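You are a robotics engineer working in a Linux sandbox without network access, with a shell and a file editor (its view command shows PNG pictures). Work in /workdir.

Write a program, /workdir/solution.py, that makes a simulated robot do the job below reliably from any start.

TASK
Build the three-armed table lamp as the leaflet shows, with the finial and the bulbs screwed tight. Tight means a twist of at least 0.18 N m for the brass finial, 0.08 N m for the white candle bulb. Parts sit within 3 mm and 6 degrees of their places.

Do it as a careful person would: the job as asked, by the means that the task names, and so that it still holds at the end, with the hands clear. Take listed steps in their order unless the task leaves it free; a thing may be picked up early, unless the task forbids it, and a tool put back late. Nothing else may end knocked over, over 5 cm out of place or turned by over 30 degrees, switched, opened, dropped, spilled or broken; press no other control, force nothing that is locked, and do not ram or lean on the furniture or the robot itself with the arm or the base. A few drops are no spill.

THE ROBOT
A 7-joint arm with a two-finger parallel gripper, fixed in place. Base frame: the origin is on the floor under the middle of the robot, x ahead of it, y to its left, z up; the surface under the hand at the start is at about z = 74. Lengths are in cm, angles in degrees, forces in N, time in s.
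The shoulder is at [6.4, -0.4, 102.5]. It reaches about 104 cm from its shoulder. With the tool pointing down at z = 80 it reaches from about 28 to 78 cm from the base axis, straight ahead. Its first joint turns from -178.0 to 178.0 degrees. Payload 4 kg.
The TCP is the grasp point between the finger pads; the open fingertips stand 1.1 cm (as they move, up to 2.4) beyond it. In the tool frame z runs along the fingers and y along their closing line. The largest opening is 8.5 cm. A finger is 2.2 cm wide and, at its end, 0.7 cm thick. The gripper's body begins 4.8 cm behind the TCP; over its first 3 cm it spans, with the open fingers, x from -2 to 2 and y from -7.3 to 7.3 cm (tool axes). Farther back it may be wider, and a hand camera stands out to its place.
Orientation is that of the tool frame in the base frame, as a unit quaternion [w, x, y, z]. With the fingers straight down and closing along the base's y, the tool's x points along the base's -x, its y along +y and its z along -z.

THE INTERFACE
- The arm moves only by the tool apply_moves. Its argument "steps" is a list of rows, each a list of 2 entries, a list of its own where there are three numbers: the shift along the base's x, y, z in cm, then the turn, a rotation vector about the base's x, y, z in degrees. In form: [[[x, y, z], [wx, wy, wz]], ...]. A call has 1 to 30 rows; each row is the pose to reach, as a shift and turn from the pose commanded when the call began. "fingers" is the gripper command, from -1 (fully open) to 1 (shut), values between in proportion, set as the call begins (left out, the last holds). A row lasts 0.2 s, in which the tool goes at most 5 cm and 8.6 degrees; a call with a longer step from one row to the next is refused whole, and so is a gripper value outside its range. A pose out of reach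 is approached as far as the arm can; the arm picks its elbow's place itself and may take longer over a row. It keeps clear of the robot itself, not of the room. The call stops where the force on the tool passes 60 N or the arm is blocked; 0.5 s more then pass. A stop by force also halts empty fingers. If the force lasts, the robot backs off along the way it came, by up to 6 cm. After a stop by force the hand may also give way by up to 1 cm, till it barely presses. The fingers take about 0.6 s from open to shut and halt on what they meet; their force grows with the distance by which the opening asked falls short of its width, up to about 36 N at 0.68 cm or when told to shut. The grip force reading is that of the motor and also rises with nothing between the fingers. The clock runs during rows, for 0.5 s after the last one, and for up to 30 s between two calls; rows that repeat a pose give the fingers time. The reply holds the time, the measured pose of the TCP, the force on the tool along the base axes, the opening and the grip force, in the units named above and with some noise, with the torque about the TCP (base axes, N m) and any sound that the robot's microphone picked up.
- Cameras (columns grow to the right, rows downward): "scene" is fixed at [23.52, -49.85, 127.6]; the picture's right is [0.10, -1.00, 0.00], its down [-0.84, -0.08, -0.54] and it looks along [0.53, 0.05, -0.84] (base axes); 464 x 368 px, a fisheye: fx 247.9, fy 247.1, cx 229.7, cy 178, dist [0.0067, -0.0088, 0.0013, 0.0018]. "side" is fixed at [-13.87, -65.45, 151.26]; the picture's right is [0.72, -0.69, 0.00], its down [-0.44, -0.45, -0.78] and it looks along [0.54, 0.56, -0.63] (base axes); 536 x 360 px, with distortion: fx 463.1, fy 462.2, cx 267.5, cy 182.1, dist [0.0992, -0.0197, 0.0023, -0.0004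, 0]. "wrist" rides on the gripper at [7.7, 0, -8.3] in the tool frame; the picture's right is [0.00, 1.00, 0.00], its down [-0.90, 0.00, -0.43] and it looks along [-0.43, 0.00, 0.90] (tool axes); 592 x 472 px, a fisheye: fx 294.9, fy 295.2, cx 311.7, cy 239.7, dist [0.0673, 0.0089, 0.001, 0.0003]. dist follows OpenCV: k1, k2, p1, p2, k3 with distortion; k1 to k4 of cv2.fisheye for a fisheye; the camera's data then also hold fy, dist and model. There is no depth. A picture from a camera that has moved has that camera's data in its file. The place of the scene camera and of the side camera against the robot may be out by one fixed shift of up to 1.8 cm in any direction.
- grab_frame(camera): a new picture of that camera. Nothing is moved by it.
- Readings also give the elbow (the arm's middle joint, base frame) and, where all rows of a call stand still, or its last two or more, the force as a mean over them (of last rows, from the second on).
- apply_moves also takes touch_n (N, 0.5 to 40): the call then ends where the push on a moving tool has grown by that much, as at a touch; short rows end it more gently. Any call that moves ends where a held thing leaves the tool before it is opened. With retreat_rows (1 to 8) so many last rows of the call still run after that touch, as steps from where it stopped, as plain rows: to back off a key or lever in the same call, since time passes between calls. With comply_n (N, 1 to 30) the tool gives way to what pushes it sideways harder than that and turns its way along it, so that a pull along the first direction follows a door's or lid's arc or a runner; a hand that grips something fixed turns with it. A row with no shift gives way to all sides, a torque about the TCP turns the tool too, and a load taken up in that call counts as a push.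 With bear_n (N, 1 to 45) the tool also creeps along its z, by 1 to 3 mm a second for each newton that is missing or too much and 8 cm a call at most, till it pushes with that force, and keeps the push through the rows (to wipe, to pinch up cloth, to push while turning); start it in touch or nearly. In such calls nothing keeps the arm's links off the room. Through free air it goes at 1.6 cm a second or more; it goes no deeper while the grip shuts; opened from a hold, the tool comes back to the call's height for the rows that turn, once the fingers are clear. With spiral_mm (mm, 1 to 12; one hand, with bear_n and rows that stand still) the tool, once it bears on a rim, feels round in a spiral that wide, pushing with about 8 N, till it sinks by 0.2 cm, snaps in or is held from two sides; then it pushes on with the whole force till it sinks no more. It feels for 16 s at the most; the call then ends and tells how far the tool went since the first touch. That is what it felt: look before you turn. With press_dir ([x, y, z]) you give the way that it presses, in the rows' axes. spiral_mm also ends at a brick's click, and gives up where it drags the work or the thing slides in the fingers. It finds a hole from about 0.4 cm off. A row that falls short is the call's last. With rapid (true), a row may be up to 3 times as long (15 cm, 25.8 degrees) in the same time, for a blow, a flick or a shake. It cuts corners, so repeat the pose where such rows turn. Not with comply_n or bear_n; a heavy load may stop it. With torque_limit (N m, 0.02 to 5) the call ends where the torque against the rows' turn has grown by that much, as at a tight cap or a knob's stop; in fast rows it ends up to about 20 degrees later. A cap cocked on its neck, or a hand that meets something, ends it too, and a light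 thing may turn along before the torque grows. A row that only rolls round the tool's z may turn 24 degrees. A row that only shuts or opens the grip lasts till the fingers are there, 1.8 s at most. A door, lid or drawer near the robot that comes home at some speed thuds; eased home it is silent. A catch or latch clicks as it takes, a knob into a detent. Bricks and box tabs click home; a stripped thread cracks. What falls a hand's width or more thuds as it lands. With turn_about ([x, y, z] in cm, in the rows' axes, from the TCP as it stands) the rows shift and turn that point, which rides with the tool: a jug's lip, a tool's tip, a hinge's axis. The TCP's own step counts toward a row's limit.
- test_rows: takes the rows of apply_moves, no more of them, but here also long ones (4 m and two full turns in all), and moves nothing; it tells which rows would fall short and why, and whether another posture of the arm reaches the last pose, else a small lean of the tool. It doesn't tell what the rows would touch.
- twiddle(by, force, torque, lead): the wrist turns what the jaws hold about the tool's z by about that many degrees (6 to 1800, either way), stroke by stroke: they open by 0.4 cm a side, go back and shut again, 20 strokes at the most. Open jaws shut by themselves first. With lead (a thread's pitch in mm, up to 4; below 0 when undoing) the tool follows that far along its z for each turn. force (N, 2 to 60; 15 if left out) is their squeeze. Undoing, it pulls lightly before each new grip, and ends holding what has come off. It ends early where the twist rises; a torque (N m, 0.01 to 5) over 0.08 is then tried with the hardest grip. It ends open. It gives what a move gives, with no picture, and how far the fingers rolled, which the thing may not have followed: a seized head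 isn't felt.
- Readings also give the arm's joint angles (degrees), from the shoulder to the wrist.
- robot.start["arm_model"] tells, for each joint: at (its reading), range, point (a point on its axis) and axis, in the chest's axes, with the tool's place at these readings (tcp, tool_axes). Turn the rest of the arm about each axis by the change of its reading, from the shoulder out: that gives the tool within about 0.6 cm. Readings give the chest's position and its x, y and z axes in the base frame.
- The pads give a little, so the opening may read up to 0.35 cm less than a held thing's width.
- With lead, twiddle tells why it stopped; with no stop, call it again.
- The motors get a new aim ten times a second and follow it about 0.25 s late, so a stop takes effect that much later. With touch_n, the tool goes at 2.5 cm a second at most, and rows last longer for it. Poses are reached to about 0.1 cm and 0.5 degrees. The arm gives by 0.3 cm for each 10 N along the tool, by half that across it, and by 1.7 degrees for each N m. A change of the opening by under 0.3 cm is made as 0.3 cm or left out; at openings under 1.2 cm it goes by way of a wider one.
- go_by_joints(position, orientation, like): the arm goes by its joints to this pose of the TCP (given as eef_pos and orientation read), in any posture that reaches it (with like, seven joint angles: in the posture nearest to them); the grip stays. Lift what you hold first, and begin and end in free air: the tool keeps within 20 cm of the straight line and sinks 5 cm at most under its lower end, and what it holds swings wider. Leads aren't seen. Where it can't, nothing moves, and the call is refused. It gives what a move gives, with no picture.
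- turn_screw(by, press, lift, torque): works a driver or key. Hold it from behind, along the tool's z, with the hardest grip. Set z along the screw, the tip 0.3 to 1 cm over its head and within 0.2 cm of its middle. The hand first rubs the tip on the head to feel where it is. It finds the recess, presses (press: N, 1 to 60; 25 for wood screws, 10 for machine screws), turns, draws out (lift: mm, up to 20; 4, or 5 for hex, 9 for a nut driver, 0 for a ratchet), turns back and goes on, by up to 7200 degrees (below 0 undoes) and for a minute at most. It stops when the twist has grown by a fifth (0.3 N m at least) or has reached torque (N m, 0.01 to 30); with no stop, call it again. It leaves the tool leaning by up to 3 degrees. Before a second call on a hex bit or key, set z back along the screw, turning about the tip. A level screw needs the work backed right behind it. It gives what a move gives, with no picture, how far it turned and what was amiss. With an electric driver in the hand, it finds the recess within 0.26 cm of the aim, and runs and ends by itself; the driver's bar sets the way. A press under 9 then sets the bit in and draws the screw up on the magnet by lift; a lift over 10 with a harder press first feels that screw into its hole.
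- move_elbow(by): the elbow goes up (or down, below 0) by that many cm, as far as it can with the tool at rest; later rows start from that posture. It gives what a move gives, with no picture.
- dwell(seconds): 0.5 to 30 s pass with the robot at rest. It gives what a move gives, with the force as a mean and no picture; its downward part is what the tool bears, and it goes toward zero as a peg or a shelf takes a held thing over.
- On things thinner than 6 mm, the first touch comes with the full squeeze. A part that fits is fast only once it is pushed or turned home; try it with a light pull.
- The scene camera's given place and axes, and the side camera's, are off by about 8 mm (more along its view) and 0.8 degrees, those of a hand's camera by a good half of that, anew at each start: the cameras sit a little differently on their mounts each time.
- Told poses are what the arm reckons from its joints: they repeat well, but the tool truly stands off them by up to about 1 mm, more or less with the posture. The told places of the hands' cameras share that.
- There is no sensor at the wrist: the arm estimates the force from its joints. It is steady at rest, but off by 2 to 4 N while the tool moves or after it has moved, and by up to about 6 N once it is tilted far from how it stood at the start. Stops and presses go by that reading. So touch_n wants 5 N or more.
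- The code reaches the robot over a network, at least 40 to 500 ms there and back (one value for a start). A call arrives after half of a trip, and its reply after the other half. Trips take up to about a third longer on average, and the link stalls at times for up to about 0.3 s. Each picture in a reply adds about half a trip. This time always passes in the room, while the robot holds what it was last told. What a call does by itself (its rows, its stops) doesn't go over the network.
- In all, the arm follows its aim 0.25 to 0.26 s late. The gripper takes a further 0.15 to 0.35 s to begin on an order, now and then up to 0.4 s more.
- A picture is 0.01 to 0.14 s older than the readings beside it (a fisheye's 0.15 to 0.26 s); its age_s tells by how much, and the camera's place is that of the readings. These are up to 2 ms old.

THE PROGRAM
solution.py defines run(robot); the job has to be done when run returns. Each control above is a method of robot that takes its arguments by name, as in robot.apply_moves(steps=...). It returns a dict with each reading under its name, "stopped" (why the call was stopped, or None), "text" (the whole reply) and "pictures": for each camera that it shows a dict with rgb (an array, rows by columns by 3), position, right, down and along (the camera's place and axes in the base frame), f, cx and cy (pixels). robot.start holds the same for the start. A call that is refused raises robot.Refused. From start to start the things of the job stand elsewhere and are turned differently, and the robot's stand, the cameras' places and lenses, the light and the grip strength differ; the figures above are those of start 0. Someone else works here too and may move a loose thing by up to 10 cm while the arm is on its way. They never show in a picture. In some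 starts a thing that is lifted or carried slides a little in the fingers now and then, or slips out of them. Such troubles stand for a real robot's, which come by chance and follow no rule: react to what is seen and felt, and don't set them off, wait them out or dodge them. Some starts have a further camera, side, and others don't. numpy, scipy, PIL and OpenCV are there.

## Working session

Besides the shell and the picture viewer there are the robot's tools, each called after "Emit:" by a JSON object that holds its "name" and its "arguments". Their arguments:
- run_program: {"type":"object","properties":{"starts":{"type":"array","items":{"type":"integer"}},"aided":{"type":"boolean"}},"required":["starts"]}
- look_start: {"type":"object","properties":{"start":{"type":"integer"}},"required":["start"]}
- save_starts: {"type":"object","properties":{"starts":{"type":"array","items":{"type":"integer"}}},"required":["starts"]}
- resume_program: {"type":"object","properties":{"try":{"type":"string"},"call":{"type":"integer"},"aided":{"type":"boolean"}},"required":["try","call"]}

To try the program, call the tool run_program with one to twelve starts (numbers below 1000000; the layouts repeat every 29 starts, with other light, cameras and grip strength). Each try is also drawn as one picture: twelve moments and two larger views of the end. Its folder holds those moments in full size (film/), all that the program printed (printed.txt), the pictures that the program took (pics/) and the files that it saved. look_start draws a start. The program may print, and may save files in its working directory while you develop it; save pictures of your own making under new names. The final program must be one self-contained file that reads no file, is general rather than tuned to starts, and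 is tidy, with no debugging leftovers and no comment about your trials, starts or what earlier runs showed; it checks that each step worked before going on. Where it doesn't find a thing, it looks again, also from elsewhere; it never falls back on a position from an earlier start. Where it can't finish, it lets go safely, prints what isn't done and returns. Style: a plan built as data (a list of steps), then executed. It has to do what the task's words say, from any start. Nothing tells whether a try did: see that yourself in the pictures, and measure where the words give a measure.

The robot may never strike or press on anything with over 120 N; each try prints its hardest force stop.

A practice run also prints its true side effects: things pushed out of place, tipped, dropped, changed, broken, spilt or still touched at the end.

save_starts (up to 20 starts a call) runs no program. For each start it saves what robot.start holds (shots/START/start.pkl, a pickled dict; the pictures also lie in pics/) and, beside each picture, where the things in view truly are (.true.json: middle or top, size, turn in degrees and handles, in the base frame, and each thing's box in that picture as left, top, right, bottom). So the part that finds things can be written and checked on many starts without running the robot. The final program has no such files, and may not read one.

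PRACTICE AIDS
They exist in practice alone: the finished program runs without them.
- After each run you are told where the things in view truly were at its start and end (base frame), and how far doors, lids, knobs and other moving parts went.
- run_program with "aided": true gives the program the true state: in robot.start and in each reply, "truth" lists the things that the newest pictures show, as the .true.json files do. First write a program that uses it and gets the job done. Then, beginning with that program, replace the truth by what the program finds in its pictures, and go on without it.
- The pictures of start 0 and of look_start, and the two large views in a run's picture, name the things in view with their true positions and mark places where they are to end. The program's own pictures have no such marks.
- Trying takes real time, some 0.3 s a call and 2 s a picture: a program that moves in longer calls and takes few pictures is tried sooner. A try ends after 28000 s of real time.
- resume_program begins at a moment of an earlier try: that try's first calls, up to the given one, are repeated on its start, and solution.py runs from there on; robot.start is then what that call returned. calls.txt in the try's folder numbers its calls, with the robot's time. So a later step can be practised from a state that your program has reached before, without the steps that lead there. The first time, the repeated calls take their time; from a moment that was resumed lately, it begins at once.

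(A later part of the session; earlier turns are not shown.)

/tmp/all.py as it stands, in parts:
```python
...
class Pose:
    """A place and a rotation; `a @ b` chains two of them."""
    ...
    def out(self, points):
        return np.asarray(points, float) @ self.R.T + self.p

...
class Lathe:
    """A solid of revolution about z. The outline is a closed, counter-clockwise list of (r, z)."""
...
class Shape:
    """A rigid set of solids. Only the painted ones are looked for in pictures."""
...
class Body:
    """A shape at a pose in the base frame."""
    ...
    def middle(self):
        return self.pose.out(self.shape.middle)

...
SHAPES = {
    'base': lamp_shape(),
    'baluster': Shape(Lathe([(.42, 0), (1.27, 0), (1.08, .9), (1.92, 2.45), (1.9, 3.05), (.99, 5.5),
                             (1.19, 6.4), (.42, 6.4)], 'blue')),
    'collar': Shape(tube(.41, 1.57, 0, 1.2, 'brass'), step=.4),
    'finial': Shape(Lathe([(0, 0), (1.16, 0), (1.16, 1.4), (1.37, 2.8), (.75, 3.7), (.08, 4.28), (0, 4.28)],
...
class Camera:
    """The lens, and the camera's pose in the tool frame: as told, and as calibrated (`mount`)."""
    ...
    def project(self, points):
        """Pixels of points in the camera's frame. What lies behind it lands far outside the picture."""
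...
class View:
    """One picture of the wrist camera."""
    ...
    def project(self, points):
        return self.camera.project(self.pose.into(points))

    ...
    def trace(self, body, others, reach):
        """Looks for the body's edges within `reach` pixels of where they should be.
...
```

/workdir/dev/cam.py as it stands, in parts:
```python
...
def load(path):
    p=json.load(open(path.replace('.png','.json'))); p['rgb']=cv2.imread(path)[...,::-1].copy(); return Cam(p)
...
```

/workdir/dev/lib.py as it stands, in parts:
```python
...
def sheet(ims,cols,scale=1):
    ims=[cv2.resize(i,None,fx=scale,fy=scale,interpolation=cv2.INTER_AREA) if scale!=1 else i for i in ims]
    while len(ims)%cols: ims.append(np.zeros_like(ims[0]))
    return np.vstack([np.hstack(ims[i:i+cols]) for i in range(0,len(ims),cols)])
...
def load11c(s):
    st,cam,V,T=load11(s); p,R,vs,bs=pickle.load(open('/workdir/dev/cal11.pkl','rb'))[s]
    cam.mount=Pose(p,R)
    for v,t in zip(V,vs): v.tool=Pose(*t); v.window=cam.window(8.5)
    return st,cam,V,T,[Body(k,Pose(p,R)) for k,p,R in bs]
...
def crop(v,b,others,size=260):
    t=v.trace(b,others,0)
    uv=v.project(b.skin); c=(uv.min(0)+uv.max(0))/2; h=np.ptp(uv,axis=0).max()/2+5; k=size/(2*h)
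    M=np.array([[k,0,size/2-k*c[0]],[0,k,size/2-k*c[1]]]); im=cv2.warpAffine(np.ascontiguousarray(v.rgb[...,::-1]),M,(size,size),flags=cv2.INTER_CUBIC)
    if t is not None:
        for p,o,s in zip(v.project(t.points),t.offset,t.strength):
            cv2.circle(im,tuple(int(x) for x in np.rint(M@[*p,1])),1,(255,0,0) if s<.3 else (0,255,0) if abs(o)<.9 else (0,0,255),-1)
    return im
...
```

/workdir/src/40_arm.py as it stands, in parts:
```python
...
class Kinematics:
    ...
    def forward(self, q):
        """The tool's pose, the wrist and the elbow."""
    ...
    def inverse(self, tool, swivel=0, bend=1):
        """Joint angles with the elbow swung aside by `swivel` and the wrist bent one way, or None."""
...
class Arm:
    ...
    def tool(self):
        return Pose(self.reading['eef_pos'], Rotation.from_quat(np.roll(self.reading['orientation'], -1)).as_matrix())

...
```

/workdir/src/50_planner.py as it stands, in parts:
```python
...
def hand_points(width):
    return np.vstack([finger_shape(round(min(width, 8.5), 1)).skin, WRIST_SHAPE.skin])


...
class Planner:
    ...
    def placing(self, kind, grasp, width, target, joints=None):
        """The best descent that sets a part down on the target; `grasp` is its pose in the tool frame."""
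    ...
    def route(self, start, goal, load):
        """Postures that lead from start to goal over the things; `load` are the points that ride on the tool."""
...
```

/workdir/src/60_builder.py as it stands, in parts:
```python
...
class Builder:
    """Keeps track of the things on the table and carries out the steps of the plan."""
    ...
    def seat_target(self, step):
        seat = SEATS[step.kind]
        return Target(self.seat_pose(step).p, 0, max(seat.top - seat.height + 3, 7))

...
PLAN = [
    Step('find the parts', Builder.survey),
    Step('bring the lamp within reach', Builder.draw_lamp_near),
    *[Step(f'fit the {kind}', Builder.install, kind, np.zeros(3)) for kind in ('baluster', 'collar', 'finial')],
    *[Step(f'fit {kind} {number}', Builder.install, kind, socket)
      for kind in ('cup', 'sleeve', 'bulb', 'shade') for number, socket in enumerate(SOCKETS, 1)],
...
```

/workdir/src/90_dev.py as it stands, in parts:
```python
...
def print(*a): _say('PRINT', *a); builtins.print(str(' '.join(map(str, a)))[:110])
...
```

```bash
cd /workdir && grep -n "STEP\|END" runs/012_start0/out.txt | tr '\n' ';' ; echo; awk '/STEP fit the finial/,/STEP fit cup 2/' runs/012_start0/out.txt | grep -v "go_by" | cut -c1-190 | head -75
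```

```text
1:STEP find the parts c0 0.0 0 0;15:STEP bring the lamp within reach c31 44.9 47 24;16:STEP fit the baluster c31 44.9 47 24;53:STEP fit the collar c60 117.3 87 27;112:STEP fit the finial c104 173.3 137 30;206:STEP fit cup 1 c195 474.1 381 36;381:STEP fit cup 2 c338 667.2 568 45;416:STEP fit cup 3 c365 709.9 600 48;456:STEP fit sleeve 1 c396 754.4 640 51;498:STEP fit sleeve 2 c429 812.0 691 64;539:STEP fit sleeve 3 c461 863.4 733 74;574:STEP fit bulb 1 c489 910.4 768 79;770:STEP fit bulb 2 c651 1225.1 1172 92;889:END 1383 106;
STEP fit the finial c104 173.3 137 30
  pick finial [ 33.73 -28.28  75.38] [0.51 0.86 0.1 ] cost 0.8 lean 0
   c105 apply 175.8 [53.35, -4.87, 95.64] [0.0, 0.0, 0.0, 0.0, 0.0, 0.0] F [-1.3, -0.5, -0.6] w 3.89 j [-6, 35, 0, 76, 0, 80, -9]  
   c109 view 25 pick
      refine finial [ 0.08 -0.01 -0.  ] [ 0.77 71.  ]
   c110 apply 185.5 [34.0, -27.88, 82.62] [0.08, -0.02, -6.03, 0.05, 0.12, -0.8] F [-0.6, -0.2, 0.1] w 3.84 j [-45, 30, 0, 114, 0, 36, -76]  
   c112 view 26 pick
      refine finial [-0.01 -0.   -0.  ] [ 0.73 91.  ]
   c113 apply 190.1 [34.04, -27.84, 76.59] [0.02, -0.01, -6.0, 0.01, 0.07, -0.14] F [-0.9, 0.2, 1.0] w 3.84 j [-44, 38, 1, 116, -2, 26, -75]  
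   c114 apply 191.4 [34.04, -27.84, 76.62] [0.0, 0.0, 0.0, 0.0, 0.0, 0.0] F [-1.0, 0.2, 1.5] w 2.76 j [-44, 38, 1, 116, -1, 26, -75]  
   c116 view 27 pick
   c117 apply 195.7 [34.02, -27.87, 88.64] [0.0, 0.0, 12.0, 0.0, 0.0, 0.0] F [-1.5, -0.3, -0.8] w 2.76 j [-44, 23, 1, 110, 0, 47, -76]  
      grasp [ 2.55 -0.02  1.45] [-56.96   0.91  -6.14]
  deliver view 28
   c122 view 28 deliver
      held finial [2.74 0.01 1.19] [-57.12   0.27  -4.45] [ 0.89 94.  ]
      refine base [-0.06 -0.01 -0.06] [  0.58 176.  ]
   c123 apply 204.5 [53.03, -5.92, 91.91] [-0.05, 0.18, -5.64, 1.97, -0.42, 0.0] F [0.8, 0.5, 0.4] w 2.76 j [-51, 72, -27, 70, -40, 98, -45]  
   c125 view 29 deliver
      held finial [2.75 0.01 1.19] [-57.12   0.34  -4.44] [ 0.9 93. ]
      refine base [ 0.02 -0.02 -0.08] [  0.5 504. ]
   c126 apply 208.0 [53.02, -5.96, 91.02] [-0.0, -0.0, -1.63, 0.0, 0.0, 0.0] F [1.8, 0.8, 2.5] w 2.76 j [-50, 73, -26, 69, -40, 98, -45] STOP stopped in row 7: the force on the tool changed 
      lower finial 0.42
   c127 apply 209.3 [53.0, -5.97, 91.01] [-0.0, -0.0, -0.72, 0.0, 0.0, 0.0] F [1.2, 0.7, 2.4] w 2.76 j [-50, 73, -26, 69, -40, 98, -45] STOP stopped in row 3: the force on the tool changed b
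      lower finial 0.41
   c128 apply 210.2 [53.01, -5.96, 91.34] [0.0, 0.0, 0.3, 0.0, 0.0, 0.0] F [1.8, 0.6, 0.8] w 2.76 j [-50, 73, -26, 70, -40, 98, -45]  
   c129 apply 211.0 [53.14, -5.93, 91.31] [0.13, 0.01, 0.0, 0.0, 0.0, 0.0] F [1.7, 0.4, 0.6] w 2.76 j [-50, 73, -26, 69, -40, 98, -45]  
   c130 apply 212.5 [53.11, -5.93, 91.02] [-0.0, -0.0, -1.01, 0.0, 0.0, 0.0] F [1.6, 0.7, 1.5] w 2.76 j [-50, 73, -26, 69, -40, 98, -45] STOP stopped in row 4: the force on the tool changed 
      lower finial 0.42
   c131 apply 213.9 [53.1, -5.94, 91.02] [-0.0, -0.0, -0.72, 0.0, 0.0, 0.0] F [1.7, 0.4, 1.8] w 2.76 j [-50, 73, -26, 69, -40, 98, -44] STOP stopped in row 3: the force on the tool changed b
      lower finial 0.43
   c132 apply 214.7 [53.1, -5.94, 91.32] [0.0, 0.0, 0.3, 0.0, 0.0, 0.0] F [1.4, 0.2, -0.9] w 2.76 j [-50, 73, -26, 69, -40, 98, -45]  
   c133 apply 215.5 [53.09, -5.83, 91.31] [-0.02, 0.09, 0.0, 0.0, 0.0, 0.0] F [1.1, -0.2, -0.8] w 2.76 j [-50, 73, -26, 69, -40, 98, -44]  
   c134 apply 217.1 [53.11, -5.84, 91.01] [-0.0, -0.0, -1.02, 0.0, 0.0, 0.0] F [0.6, 0.5, 1.1] w 2.76 j [-50, 73, -26, 69, -40, 98, -44] STOP stopped in row 5: the force on the tool changed 
      lower finial 0.42
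   c135 apply 218.3 [53.09, -5.85, 91.01] [-0.0, -0.0, -0.72, 0.0, 0.0, 0.0] F [0.5, 1.3, 1.2] w 2.76 j [-50, 73, -26, 69, -40, 98, -44] STOP stopped in row 3: the force on the tool changed 
      lower finial 0.42
   c136 apply 219.2 [53.08, -5.85, 91.33] [0.0, 0.0, 0.3, 0.0, 0.0, 0.0] F [0.0, 1.1, -0.8] w 2.76 j [-50, 73, -26, 69, -40, 98, -44]  
   c137 apply 220.0 [52.96, -5.82, 91.3] [-0.1, -0.0, 0.0, 0.0, 0.0, 0.0] F [0.5, 0.9, -0.4] w 2.76 j [-50, 73, -26, 70, -40, 98, -44]  
   c138 apply 221.6 [52.97, -5.87, 91.02] [-0.0, -0.0, -1.01, 0.0, 0.0, 0.0] F [1.2, 0.8, 0.8] w 2.76 j [-50, 73, -26, 69, -40, 98, -44] STOP stopped in row 5: the force on the tool changed 
      lower finial 0.42
   c139 apply 223.0 [52.96, -5.88, 91.02] [-0.0, -0.0, -0.72, 0.0, 0.0, 0.0] F [1.0, 0.8, 0.9] w 2.76 j [-50, 73, -26, 69, -40, 98, -44] STOP stopped in row 3: the force on the tool changed 
      lower finial 0.43
   c140 apply 223.8 [52.98, -5.89, 91.34] [0.0, 0.0, 0.3, 0.0, 0.0, 0.0] F [1.3, -0.1, -0.8] w 2.76 j [-50, 72, -26, 70, -40, 98, -44]  
   c141 apply 224.6 [52.92, -6.0, 91.31] [-0.06, -0.06, 0.0, 0.0, 0.0, 0.0] F [1.4, 0.7, -0.5] w 2.76 j [-50, 72, -26, 70, -40, 98, -44]  
   c142 apply 226.1 [52.96, -5.89, 91.03] [-0.0, -0.0, -1.01, 0.0, 0.0, 0.0] F [1.0, 0.8, 2.0] w 2.76 j [-50, 73, -26, 70, -40, 98, -44] STOP stopped in row 4: the force on the tool changed 
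      lower finial 0.43
   c143 apply 227.5 [52.95, -5.9, 91.03] [-0.0, -0.0, -0.73, 0.0, 0.0, 0.0] F [0.9, 0.6, 2.1] w 2.76 j [-50, 73, -26, 70, -40, 98, -44] STOP stopped in row 3: the force on the tool changed b
      lower finial 0.44
   c144 apply 228.3 [52.94, -5.9, 91.31] [0.0, 0.0, 0.3, 0.0, 0.0, 0.0] F [0.9, 0.8, -0.5] w 2.76 j [-50, 73, -26, 70, -40, 98, -44]  
   c145 apply 229.1 [52.98, -6.06, 91.31] [0.04, -0.15, 0.0, 0.0, 0.0, 0.0] F [0.8, 0.9, -0.4] w 2.76 j [-50, 73, -26, 70, -40, 98, -44]  
   c146 apply 230.7 [53.02, -6.14, 90.94] [-0.0, -0.0, -1.02, 0.0, 0.0, 0.0] F [1.0, 0.7, 0.6] w 2.76 j [-50, 73, -26, 69, -40, 98, -44] STOP stopped in row 5: the force on the tool changed 
      lower finial 0.35
   c147 apply 232.2 [53.01, -6.13, 90.66] [-0.0, -0.0, -0.65, 0.0, 0.0, 0.0] F [1.5, 0.5, 1.5] w 2.76 j [-50, 74, -26, 69, -40, 98, -44] STOP stopped in row 3: the force on the tool changed 
      lower finial 0.07
   c148 apply 233.4 [53.01, -6.13, 90.66] [0.0, 0.0, 0.0, 0.0, 0.0, 0.0] F [1.4, 0.5, 1.1] w 3.84 j [-50, 74, -26, 69, -40, 98, -44]  
   c149 apply 235.4 [52.99, -6.13, 97.67] [0.0, 0.0, 7.0, 0.0, 0.0, 0.0] F [1.0, 1.1, -1.0] w 3.84 j [-51, 66, -27, 71, -43, 101, -48]  
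   c151 view 30 deliver
      refine base [-0.01 -0.02 -0.02] [  0.54 135.  ]
      refine finial [-0.02 -0.09  0.  ] [  0.38 112.  ]
PRINT fit the finial: the finial is not where it should be
   c152 apply 238.1 [52.99, -6.12, 97.62] [0.0, 0.0, 0.0, 0.0, 0.0, 0.0] F [1.0, 1.1, -1.1] w 4.32 j [-51, 66, -27, 71, -43, 101, -48]  
   c153 apply 240.1 [52.95, -6.07, 104.03] [0.0, 0.0, 6.38, 0.0, 0.0, 0.0] F [0.6, 0.6, 0.7] w 4.32 j [-52, 60, -28, 71, -46, 104, -54]  
  look_around view 31
  found []
  screw_tight view 41
   c185 apply 289.0 [53.64, -27.53, 105.98] [0.0, 0.0, 0.0, 0.0, 0.0, 0.0] F [-0.2, -0.3, -0.9] w 3.91 j [-30, 34, 0, 57, 0, 89, 90]  
   c188 view 41 screw_tight
      refine base [-0.   -0.03  0.02] [  0.83 335.  ]
      refine finial [-0.01 -0.04  0.  ] [ 0.71 65.  ]
   c189 apply 297.0 [53.03, -5.01, 91.34] [-0.04, -0.06, -6.45, 0.11, 0.03, 0.02] F [-1.5, -0.5, 1.0] w 3.91 j [-7, 30, -1, 93, 1, 58, 140]  
   c190 twidd 362.5 [53.0, -4.99, 91.11]  F [-0.8, -1.1, 0.8] w 4.07 j [26, 36, 51, 95, -30, 64, -142]  {'fingers rolled': 1030.0, 'strokes': 6}
   c191 twidd 421.8 [52.99, -4.98, 90.95]  F [-0.6, -1.4, 0.3] w 4.07 j [30, 41, 61, 94, -38, 68, -175]  {'fingers rolled': 760.0, 'strokes': 5}
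   c192 twidd 470.9 [53.02, -5.06, 90.94]  F [-0.8, 0.9, -0.6] w 4.07 j [8, 31, 21, 93, -12, 59, -53] STOP the twist at the wrist rose to the torque asked for {'fingers rolled': 373.0, 'stro
   c193 apply 473.0 [53.01, -5.0, 97.51] [0.0, 0.0, 6.5, 0.0, 0.0, 0.0] F [0.7, -1.3, -1.4] w 4.07 j [8, 26, 22, 87, -10, 69, -55]  
```

```bash
cd /workdir && cat >> dev/lib.py <<'E'
def readlog(run):
    L=[]
    with open(f'/workdir/runs/{run}/log.pkl','rb') as f:
        while True:
            try: L.append(pickle.load(f))
            except Exception: break
    return L
def restore(e,cam=None):
    p=dict(e['picture']); p['rgb']=cv2.imdecode(p['rgb'],1)
    if cam is None: cam=Camera(p,Pose()); cam.told=Pose(*e['told']); cam.mount=Pose(*e['mount'])
    v=View(cam,p,e['width']); v.rgb=p['rgb']
    B=[Body(k,Pose(a,R)) for k,a,R in e['things']]
    for b in B:
        if b.kind=='base' and e['mounted']: b.shape=Shape(*b.shape.solids,*[Lathe(s.a,s.paint,at) for k,at in e['mounted'] for s in SHAPES[k].solids])
    h=e['held'] and Body(e['held'][0],Pose(*e['held'][1:]))
    return v,B,h
def marked(v,B,scale=1):
    im=cv2.resize(v.rgb[...,::-1],None,fx=scale,fy=scale,interpolation=cv2.INTER_CUBIC)
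    for b in B:
        t=v.trace(b,B,0)
        if t is not None:
            for p,o,s in zip((v.project(t.points)+.5)*scale-.5,t.offset,t.strength):
                cv2.circle(im,tuple(int(x) for x in np.rint(p)),1,(255,0,0) if s<.3 else (0,255,0) if abs(o)<1 else (0,0,255),-1)
    return im
E
cat > dev/show.py <<'E'
import sys; sys.path.insert(0,'/workdir/dev')
from lib import *
# show.py scale cols run:i,j,k ...
ims=[]
for a in sys.argv[3:]:
    run,ii=a.split(':'); L=readlog(run.replace('_','_start'))
    for i in map(int,ii.split(',')):
        v,B,h=restore(L[i]); im=marked(v,B+([h] if h else []),float(sys.argv[1])); cv2.putText(im,f'{run}:{i} {L[i]["who"]}',(4,14),0,.5,(0,255,255)); ims.append(im)
cv2.imwrite('/workdir/v/s.png',sheet(ims,int(sys.argv[2])))
E
cat > dev/brief.sh <<'E'
#!/bin/sh
# brief.sh run : condensed log
grep -v "^   c[0-9]* \(apply\|go_by\|dwell\)" /workdir/runs/$1/out.txt | sed 's/   c[0-9]* view \([0-9]*\).*/ v\1/; s/   c[0-9]* twidd [0-9.]* \[[^,]*,[^,]*, \([0-9.]*\).*rolled.: \([0-9]*\).*/ tw \1 \2/; s/refine /r:/; s/  */ /g; s/\[ /[/g; s/ \]/]/g; s/\([^0-9]\)0\./\1./g' | tr -d '\n' | sed 's/STEP/\nSTEP/g'; echo
E
chmod +x dev/brief.sh; dev/brief.sh 012_start0 | tail -n +4 | cut -c1-900
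```

```text
STEP fit the baluster c31 44.9 47 24 pick baluster [68.74 -27.93 77.2] [. . 1.] cost .6 lean 0 v10 r:baluster [.02 -.05 .] [.85 84.] v11 r:baluster [. -.01 .] [.73 128.] v12 grasp [.17 .02 3.78] [-.8 .04 -57.29] deliver view 13 v13 held baluster [.05 .03 3.78] [.06 -.03 -57.3] [.74 165.] r:base [.01 -.01 -.] [.88 374.] v14 held baluster [.04 .05 3.79] [.08 -.19 -57.3] [.73 165.] r:base [-.03 . -.] [.88 371.] v15 held baluster [.06 .05 3.78] [.02 -.17 -57.3] [.7 165.] r:base [-.02 -.02 -.01] [.87 373.] lower baluster .09 v16 r:base [.01 .02 .01] [.85 304.] r:baluster [-.02 .01 -.] [.67 78.]
STEP fit the collar c60 117.3 87 27 pick collar [34.11 -10.99 74.6] [-. -. 1.] cost .8 lean 10 v17 r:collar [-.01 -.02 -.] [.94 70.] v18 r:collar [-.01 -.01 -.] [.89 91.] v19 grasp [.32 .03 2.68] [-9.78 .02 -56.45] deliver view 20 v20 held collar [.09 .02 2.92] [-10.86 .55 -56.25] [.88 71.] r:base [-.02 -.03 .02] [.79 444.] v21 held collar [.11 .02 2.89] [-10.73 .97 -56.27] [.81 72.] r:base [-.01 -.01 .02] [.78 473.] v22 held collar [.11 .02 2.89] [-10.66 1.03 -56.29] [.81 73.] r:base [-.02 -.01 .] [.79 477.] v23 held collar [.12 .02 2.87] [-10.79 1.12 -56.26] [.79 73.] r:base [-.02 -.02 .01] [.78 488.] lower collar 2.02 lower collar 1.99 lower collar 2.02 lower collar 2.03 lower collar 2.01 lower collar 1.92 lower collar -.1 v24 r:base [. .01 .01] [.8 380.] r:collar [-.02 .06 -.] [.91 80.]
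STEP fit the finial c104 173.3 137 30 pick finial [33.73 -28.28 75.38] [.51 .86 .1] cost .8 lean 0 v25 r:finial [.08 -.01 -.] [.77 71.] v26 r:finial [-.01 -. -.] [.73 91.] v27 grasp [2.55 -.02 1.45] [-56.96 .91 -6.14] deliver view 28 v28 held finial [2.74 .01 1.19] [-57.12 .27 -4.45] [.89 94.] r:base [-.06 -.01 -.06] [.58 176.] v29 held finial [2.75 .01 1.19] [-57.12 .34 -4.44] [.9 93.] r:base [.02 -.02 -.08] [.5 504.] lower finial .42 lower finial .41 lower finial .42 lower finial .43 lower finial .42 lower finial .42 lower finial .42 lower finial .43 lower finial .43 lower finial .44 lower finial .35 lower finial .07 v30 r:base [-.01 -.02 -.02] [.54 135.] r:finial [-.02 -.09 .] [.38 112.]PRINT fit the finial: the finial is not where it should be look_around view 31 found [] screw_tight view 41 v41 r:base [-. -.03 .02] [.83 335.] r:finial [-.01 -.04 .] [.71 65.] tw 91.11 1030 tw 90.95 7
STEP fit cup 1 c195 474.1 381 36 pick cup [52.9 30.79 74.72] [-. -. 1.] cost .2 lean 0 v43 r:cup [.02 -. .] [.89 178.] v44 r:cup [-.01 .01 .] [.86 238.] v45 grasp [.03 .02 2.16] [.18 -.03 -57.3] deliver view 46 v46 held cup [.09 .02 2.1] [-.08 .34 -57.29] [.85 269.] r:base [-. .01 -.05] [.78 313.] v47 held cup [.1 .02 2.08] [-.64 .13 -57.29] [.85 266.] r:base [-.01 -. -.14] [.82 285.] v48 held cup [.1 .02 2.09] [-.62 .05 -57.29] [.84 266.] r:base [.01 . -.15] [.82 286.] v49 held cup [.11 .02 2.08] [-.67 .12 -57.29] [.84 266.] r:base [.01 .01 -.16] [.82 291.] lower cup .29 lower cup .29 lower cup .29 lower cup .29 lower cup .27 lower cup .26 lower cup .3 lower cup .27 lower cup .27 lower cup .27 lower cup .29 lower cup .29 lower cup .29 lower cup .29 lower cup .29 lower cup .29 lower cup .27 lower cup .27 lower cup .27 lower cup .29 lower cup .26 lower cup .26 lower cup .25 lower cup .25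 
STEP fit cup 2 c338 667.2 568 45 pick cup [41.19 28.74 74.72] [. -. 1.] cost .0 lean 0 v65 r:cup [-.04 . .] [.88 180.] v66 r:cup [.01 . .] [.82 238.] v67 grasp [.03 .02 2.13] [.05 .12 -57.3] deliver view 68 v68 held cup [.09 .02 2.07] [-.5 -.16 -57.29] [.84 267.] r:base [-.05 -.03 -.02] [.7 642.] v69 held cup [.08 .02 2.07] [-.5 -.23 -57.29] [.84 266.] r:base [-.05 -.01 -.02] [.6 639.] v70 held cup [.08 .02 2.07] [-.48 -.19 -57.29] [.83 266.] r:base [-.01 -.01 -.02] [.62 639.] lower cup .15 v71 r:base [-.03 -.02 -.02] [.7 666.] r:cup [-.03 -.03 .] [.87 180.]
STEP fit cup 3 c365 709.9 600 48 pick cup [35.37 14.5 74.71] [. -. 1.] cost .3 lean 0 v72 r:cup [-.06 .01 .] [.89 180.] v73 r:cup [-.02 .01 .] [.81 238.] v74 grasp [.02 .02 2.15] [.13 -.06 -57.3] deliver view 75 v75 held cup [.04 .02 2.13] [-.19 -.06 -57.3] [.87 263.] r:base [-.04 -.02 -.02] [.67 735.] v76 held cup [.04 .02 2.13] [-.17 . -57.3] [.87 263.] r:base [-.03 -.02 -.03] [.65 700.] v77 held cup [.04 .02 2.13] [-.16 -.04 -57.3] [.87 263.] r:base [-.01 . -.02] [.63 722.] v78 held cup [.04 .02 2.13] [-.13 -.02 -57.3] [.87 263.] r:base [-.03 .01 -.03] [.6 710.] lower cup .12 v79 r:base [-.01 -.01 -.01] [.69 753.] r:cup [-. .01 .] [.82 180.]
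STEP fit sleeve 1 c396 754.4 640 51 pick sleeve [33.33 -19.74 75.94] [. . 1.] cost 1.0 lean 0 v80 r:sleeve [.01 -.01 -.] [.94 96.] v81 r:sleeve [-.03 . .] [.88 123.] v82 grasp [-.02 .03 4.08] [.31 -.3 -57.29] deliver view 83 v83 held sleeve [-.03 .01 4.15] [-.22 .03 -57.3] [.81 77.] r:base [.06 .01 .04] [.86 385.] v84 held sleeve [-.04 .01 4.15] [-.14 .05 -57.3] [.81 77.] r:base [-. -. .06] [.87 381.] v85 held sleeve [-.03 .01 4.13] [-.1 .04 -57.3] [.8 77.] r:base [-.03 . .05] [.88 373.] v86 held sleeve [-.04 .01 4.16] [-.14 .06 -57.3] [.8 77.] r:base [-.02 .01 .07] [.88 383.] lower sleeve -.14 v87 r:base [-.03 -.02 .07] [.81 419.] r:sleeve [.03 .06 -.] [.92 88.]
STEP fit sleeve 2 c429 812.0 691 64 pick sleeve [48.1 -19.17 75.94] [. -. 1.] cost 1.2 lean 0 v88 r:sleeve [-.04 .01 -.] [.96 96.] v89 r:sleeve [-.01 -. .] [.87 123.] v90 grasp [-.05 .03 4.02] [.39 -.04 -57.29] deliver view 91 v91 held sleeve [-.08 .04 4.16] [-.37 -.15 -57.29] [.73 89.] r:base [-.06 .04 .03] [.79 982.] v92 held sleeve [-.05 .01 4.07] [-.02 .16 -57.3] [.77 88.] r:base [-.02 -.02 .02] [.75 936.] v93 held sleeve [-.07 .01 4.13] [-.22 .13 -57.3] [.79 87.] r:base [-.03 -.02 .02] [.75 927.] v94 held sleeve [-.07 .01 4.12] [-.21 .14 -57.3] [.79 87.] r:base [-.02 -.01 .02] [.75 936.] lower sleeve -.11 v95 r:base [-. -.02 .04] [.77 922.] r:sleeve [.04 -.09 -.] [.92 86.]
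STEP fit sleeve 3 c461 863.4 733 74 pick sleeve [64.35 -44.17 75.94] [. . 1.] cost 1.5 lean 10 v96 r:sleeve [-.06 -.03 -.] [.93 94.] v97 r:sleeve [-.01 . -.] [.94 122.] v98 grasp [-.5 .03 4.04] [10.31 -.1 -56.36] deliver view 99 v99 held sleeve [-.44 .02 3.96] [10.53 .04 -56.32] [.73 85.] r:base [-.03 -.06 .] [.77 944.] v100 held sleeve [-.45 .02 3.96] [10.64 .07 -56.3] [.76 85.] r:base [-.01 -.01 .01] [.77 986.] lower sleeve .13 v101 r:base [-.04 . -.] [.78 947.] r:sleeve [.03 -.02 -.] [.95 88.]
STEP fit bulb 1 c489 910.4 768 79 pick bulb [50.84 -52.44 75.78] [-.98 -.16 -.12] cost .8 lean 0 v102 r:bulb [.08 -.07 -.] [.72 102.] v103 r:bulb [-.01 .01 -.] [.77 135.] v104 grasp [4.71 -.04 .41] [-56.79 .05 7.59] deliver view 105 v105 held bulb [4.55 -.09 .29] [-56.29 .75 10.66] [.52 140.] r:base [.03 .13 .01] [.52 352.] v106 held bulb [4.29 .07 .75] [-56.62 -.6 8.74] [.53 137.] r:base [.04 -.01 -.03] [.56 704.] v107 held bulb [4.27 .07 .81] [-56.67 -.53 8.41] [.5 134.] r:base [.01 . -.05] [.57 675.] v108 held bulb [4.27 .08 .81] [-56.66 -.66 8.51] [.49 136.] r:base [. -.01 -.04] [.56 676.] lower bulb .51 lower bulb .5 lower bulb .52 lower bulb .5 lower bulb .54 lower bulb .53 lower bulb .52 lower bulb .53 lower bulb .56 lower bulb .54 lower bulb .54 lower bulb .54 lower bulb .55 lower bulb .55 lower bulb .53 lower bulb .53 lower bulb .56 lower bulb .57 lower bulb .58 lower bulb .58 l
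STEP fit bulb 2 c651 1225.1 1172 92 pick bulb [41.62 -37.04 75.78] [.59 -.79 -.12] cost 1.9 lean 0 v126 r:bulb [. -.1 .] [.7 94.] v127 r:bulb [.01 .01 -.] [.68 126.] v128 grasp [-4.67 -.05 .45] [56.88 .9 6.83] deliver view 129PRINT fit bulb 2: go_by_joints was refused: it found no way there; nothing moved look_around view 129 held bulb [-4.81 -.13 .76] [56.82 1.97 7.09] [.63 117.] found [] deliver view 139PRINT fit bulb 2: go_by_joints was refused: it found no way there; nothing moved look_around view 139 held bulb [-4.78 -.24 .72] [56.74 3.38 7.24] [.68 118.] found [] deliver view 149PRINT fit bulb 2: go_by_joints was refused: it found no way there; nothing moved look_around view 149 held bulb [-4.89 -.3 .81] [56.73 4.24 6.86] [.64 117.] found [] deliver view 159PRINT fit bulb 2: go_by_joints was refused: it found no way there; nothing moved look_around view 159 held bulb [-4.77 -.35 .7
```

```bash
cd /workdir && cat > dev/crops.py <<'E'
import sys; sys.path.insert(0,'/workdir/dev')
from lib import *
# crops.py size cols run:i,j,k ... : the held part, or the thing nearest the TCP
ims=[]
for a in sys.argv[3:]:
    run,ii=a.split(':'); L=readlog(run.replace('_','_start'))
    for i in map(int,ii.split(',')):
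        v,B,h=restore(L[i]); b=h or min([b for b in B if b.kind!='base'],key=lambda b:np.linalg.norm((b.middle-v.tool.p)[:2]))
        im=crop(v,b,B,int(sys.argv[1])); cv2.putText(im,f'{run}:{i} {L[i]["who"]}',(4,14),0,.5,(0,255,255)); ims.append(im)
cv2.imwrite('/workdir/v/s.png',sheet(ims,int(sys.argv[2])))
E
python3 dev/crops.py 370 4 012_0:12,13,19,20,27,28,45,46,104,105,106,128
```

```text
(no output)
```

View /workdir/v/s.png

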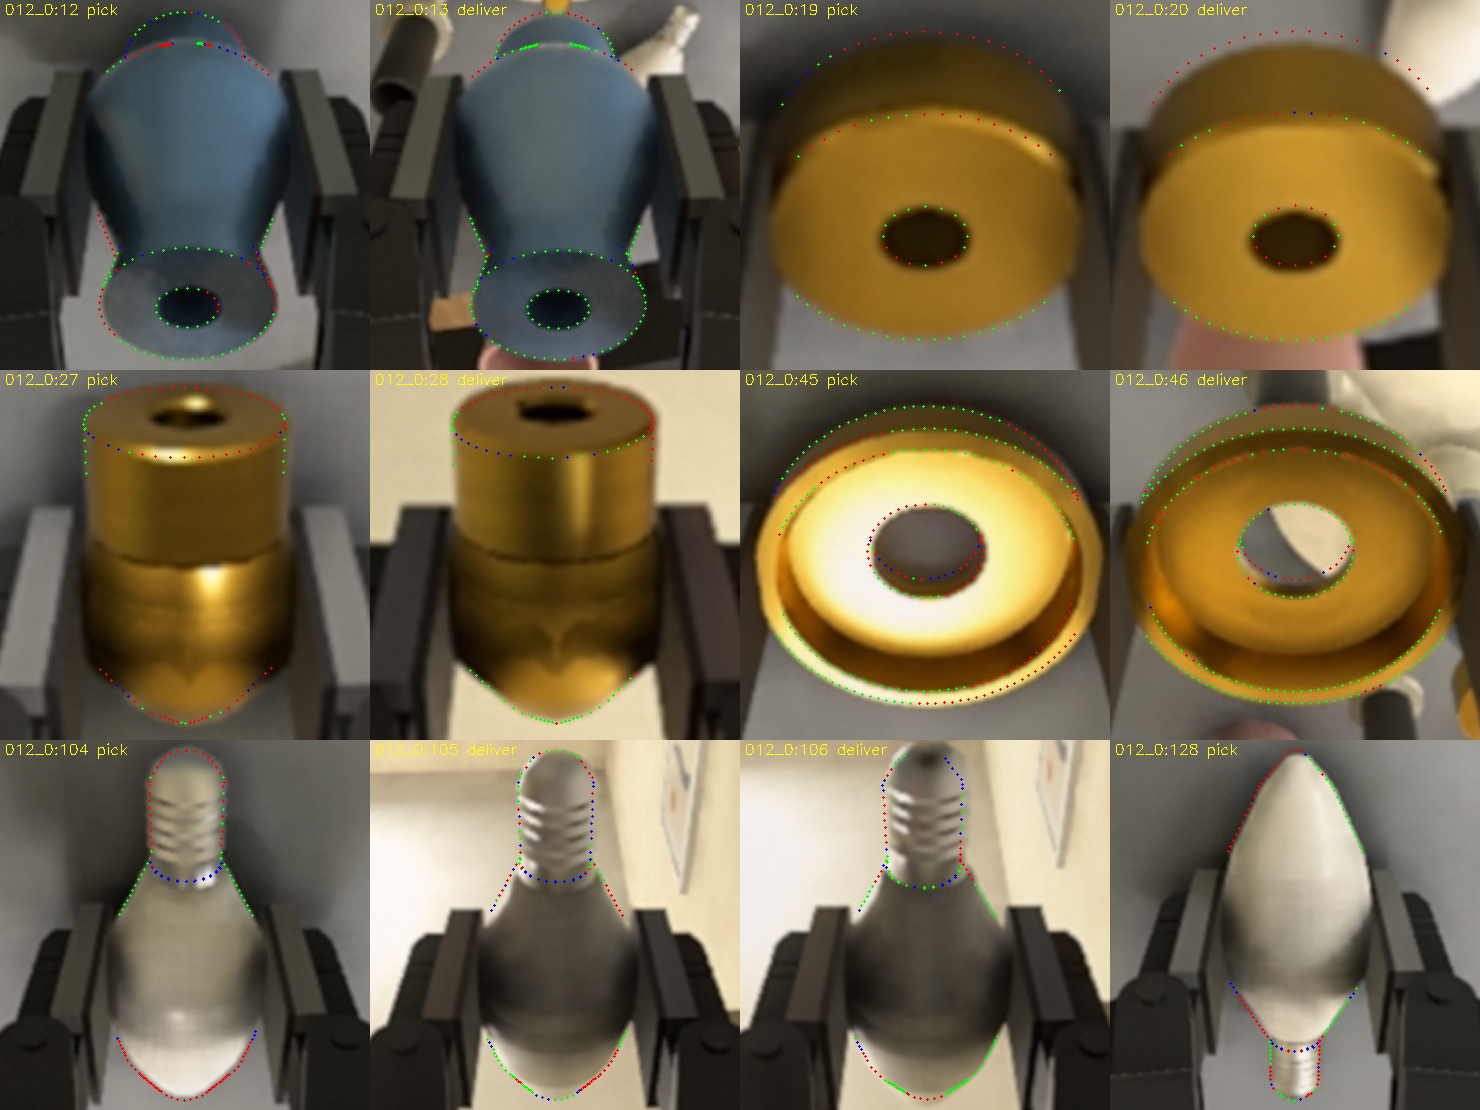

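```bash
cd /workdir && for r in 012_start0 012_start6; do grep -B2 "refused" runs/$r/out.txt | grep -v "^--\|PRINT" | cut -c1-150 | head -8;  grep -i -m3 -B1 "refus" runs/$r/calls.txt | cut -c1-330; done; tail -2 runs/012_start6/calls.txt | cut -c1-400
```

```text
   c668 go_by 1255.9 [57.43, -42.36, 96.1]  F [-2.7, 2.0, 1.8] w 3.31 j [-47, 32, -2, 108, 45, -18, 6]  
   c669 go_by 1258.7 [60.34, -20.18, 96.65]  F [1.2, 1.0, 2.4] w 3.31 j [-46, 36, 0, 120, 69, -58, 11]  
   c707 go_by 1323.7 [65.97, -36.92, 95.98]  F [0.4, 0.7, 3.5] w 3.31 j [-40, 36, 0, 102, 56, -23, 46]  
   c708 go_by 1326.5 [61.96, -16.66, 96.37]  F [2.7, 0.4, 2.3] w 3.31 j [-43, 37, -1, 117, 74, -59, 32]  
   c746 go_by 1393.8 [76.27, -9.27, 100.31]  F [1.4, 0.1, 2.9] w 3.29 j [-16, 33, 0, 102, 56, -22, -25]  
   c747 go_by 1396.5 [64.58, -4.64, 100.04]  F [3.2, 0.2, 3.2] w 3.29 j [-32, 34, -1, 117, 75, -59, -3]  
   c785 go_by 1459.6 [65.95, -36.95, 95.73]  F [-0.3, 0.7, 2.7] w 3.29 j [-40, 36, 0, 102, 56, -22, 47]  
   c786 go_by 1462.4 [61.86, -16.64, 96.08]  F [1.5, 1.3, 2.4] w 3.29 j [-43, 38, -1, 117, 74, -59, 33]  
   c353 go_by 814.3 [58.53, -48.28, 90.6]  F [-2.2, -2.6, -1.1] w 3.33 j [-47, 41, 0, 101, 37, -17, 7]  
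   c354 go_by 817.3 [64.57, -28.9, 91.16]  F [0.0, -3.5, -1.1] w 3.33 j [-46, 48, -1, 112, 56, -57, 6]  
  deliver view 94
   c390 go_by 885.4 [54.62, -13.56, 92.65]  F [-0.6, -4.8, -0.8] w 3.33 j [-42, 54, -12, 64, -28, 93, 115]  
   c590 go_by 1440.2 [45.3, -10.01, 90.19]  F [-1.8, -2.4, -1.3] w 3.33 j [-38, 37, 0, 98, -34, 73, -29]  
   c591 go_by 1443.0 [48.76, 5.04, 95.27]  F [-0.4, -1.0, -2.2] w 3.33 j [-35, 49, 0, 111, -68, 87, -10]  
  deliver view 150
   c625 go_by 1505.6 [40.71, -25.7, 95.59]  F [1.8, 0.6, -2.4] w 3.33 j [-2, 46, 10, 85, 40, 91, 48]  
726 1687.3 s grab_frame
727 1692.9 s go_by_joints
```

```bash
cd /workdir && cat >> dev/lib.py <<'E'
class FakeRobot:
    class Refused(Exception): pass
    def __init__(s,n): s.start=pickle.load(open(f'/workdir/shots/{n%29}/start.pkl','rb'))
def builder_at(run,i):
    L=readlog(run.replace('_','_start')); v,B,h=restore(L[i]); b=Builder(FakeRobot(int(run.split('_')[1]))); b.camera=v.camera
    b.things[:]=B; b.lamp=[x for x in B if x.kind=='base'][0]; b.held=h; b.grasp=h and v.tool.inverse()@h.pose
    b.mounted=[Body(k,Pose(p)) for k,p in L[i]['mounted']]
    B0=next(e for e in L if e['things']); b.table_area=ConvexHull(np.array([Body(k,Pose(p,R)).middle[:2] for k,p,R in B0['things']]))
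    return b,v,L
E
python3 - <<'E'
import sys; sys.path.insert(0,'/workdir/dev')
from lib import *
for run,i,st in (('012_0',128,12),('012_6',83,11),('012_6',93,11),('012_6',139,13),('012_6',149,13),('012_6',159,13),('012_6',169,13)):
    b,v,L=builder_at(run,i); step=PLAN[st]
    if not b.held:
        h=min([x for x in b.things if x.kind=='bulb'],key=lambda x:np.linalg.norm(x.middle-v.tool.p)); b.things.remove(h); b.held=h; b.grasp=v.tool.inverse()@h.pose
    d=b.planner.placing('bulb',b.grasp,3.3,b.seat_target(step),L[i]['joints'])
    print(run,i,L[i]['who'],step.name,d.cost)
    for q in b.planner.route(L[i]['joints'],d.joints,np.vstack([hand_points(3.3)[::3],b.grasp.out(b.held.shape.skin)]))[-4:]:
        T,w,e=b.planner.kinematics.forward(q); print('  ',q.round(),T.p.round(),w.round(),e.round(),T.R[:,0])
E
grep -B3 "view.*deliver" runs/012_start6/out.txt | grep go_by | tail -6 | cut -c1-120
```

```text
012_0 128 pick fit bulb 2 2.552275858385161
   c469 go_by 1035.3 [54.65, -13.74, 92.58]  F [-0.6, -1.3, -0.7] w 3.27 j [-42, 54, -12, 63, -28, 93, 116]  
   c470 go_by 1037.7 [57.98, -9.49, 95.99]  F [-1.2, -1.5, -6.0] w 3.27 j [-54, 73, -26, 71, -54, 96, 141]  
   c471 go_by 1038.7 [57.93, -9.44, 95.26]  F [1.8, -1.9, -3.0] w 3.27 j [-54, 74, -26, 71, -54, 96, 140]  
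   c516 go_by 1201.8 [39.97, -29.68, 89.62]  F [-0.4, -1.4, -1.0] w 3.35 j [-44, 40, 2, 79, -7, 79, -14]  
   c517 go_by 1205.4 [54.11, -24.52, 89.81]  F [-1.8, 0.0, -3.3] w 3.33 j [-5, 56, 16, 57, 17, 90, -62]  
   c518 go_by 1209.0 [68.88, 1.37, 95.44]  F [1.2, -0.7, -2.7] w 3.33 j [33, 76, 28, 35, 43, 102, -111]  Traceback (most recent call last):
  File "<stdin>", line 9, in <module>
  File "/tmp/all.py", line 953, in route
    raise Setback('there is no free route')
lib.Setback: there is no free route
```

```bash
cd /workdir && python3 - <<'E'
import sys; sys.path.insert(0,'/workdir/dev')
from lib import *
for run,i,st in (('012_0',128,12),('012_6',83,11),('012_6',93,11),('012_6',139,13),('012_6',149,13),('012_6',159,13),('012_6',169,13)):
    b,v,L=builder_at(run,i); step=PLAN[st]
    if not b.held:
        h=min([x for x in b.things if x.kind=='bulb'],key=lambda x:np.linalg.norm(x.middle-v.tool.p)); b.things.remove(h); b.held=h; b.grasp=v.tool.inverse()@h.pose
    d=b.planner.placing('bulb',b.grasp,3.3,b.seat_target(step),L[i]['joints']); q=d.joints
    T,w,e=b.planner.kinematics.forward(q); print(run,i,L[i]['who'],step.name,round(d.cost,1),q.round(),T.p.round(),w.round(),e.round(),T.R[:,0])
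E
grep -B1 "refused" runs/012_start6/out.txt | grep -v "^--\|PRINT" | cut -c1-150
```

```text
012_0 128 pick fit bulb 2 2.6 [-45.  63.  -0. 132.  92. -97.  16.] [48.  1. 95.] [ 27. -21.  91.] [ 33. -27. 121.] [-0.09 -0.09  0.99]
012_6 83 pick fit bulb 1 1.5 [-44.  61.  -0. 123.  75. -98.   4.] [57. -9. 95.] [ 31. -24.  92.] [ 32. -26. 123.] [-0.1  -0.06  0.99]
012_6 93 look_around fit bulb 1 1.6 [-54.  73. -26.  72. -55.  96. 137.] [58. -9. 95.] [ 50. -39.  92.] [ 30. -33. 115.] [-0.04 -0.11  0.99]
012_6 139 pick fit bulb 3 1.2 [ -32.   62.   -0.  126. -102.   99.    8.] [56.  4. 95.] [ 34. -17.  91.] [ 37. -20. 123.] [ 0.09  0.08 -0.99]
012_6 149 look_around fit bulb 3 1.4 [ -32.   64.   -0.  125. -102.  101.    9.] [56.  4. 95.] [ 34. -17.  90.] [ 38. -20. 121.] [ 0.11  0.11 -0.99]
012_6 159 look_around fit bulb 3 1.4 [ -32.   63.   -0.  126. -101.   99.    9.] [55.  4. 95.] [ 34. -17.  91.] [ 38. -20. 122.] [ 0.1   0.09 -0.99]
012_6 169 look_around fit bulb 3 1.5 [-51.  68. -25. 124. -96.  78.  15.] [56.  5. 95.] [ 34. -17.  90.] [ 31. -30. 118.] [ 0.16  0.1  -0.98]
   c354 go_by 817.3 [64.57, -28.9, 91.16]  F [0.0, -3.5, -1.1] w 3.33 j [-46, 48, -1, 112, 56, -57, 6]  
   c390 go_by 885.4 [54.62, -13.56, 92.65]  F [-0.6, -4.8, -0.8] w 3.33 j [-42, 54, -12, 64, -28, 93, 115]  
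   c591 go_by 1443.0 [48.76, 5.04, 95.27]  F [-0.4, -1.0, -2.2] w 3.33 j [-35, 49, 0, 111, -68, 87, -10]  
   c625 go_by 1505.6 [40.71, -25.7, 95.59]  F [1.8, 0.6, -2.4] w 3.33 j [-2, 46, 10, 85, 40, 91, 48]  
   c659 go_by 1569.9 [45.52, 23.11, 93.31]  F [1.0, -1.1, -1.7] w 3.27 j [-10, 52, -12, 90, -48, 84, -38]  
   c693 go_by 1631.5 [40.34, -25.69, 95.74]  F [0.9, -0.1, -2.4] w 3.27 j [-2, 47, 10, 85, 40, 92, 49]  
   c727 go_by 1692.9 [45.4, 23.06, 93.17]  F [0.9, 0.1, -1.8] w 3.25 j [-11, 52, -13, 90, -48, 83, -37]  
```

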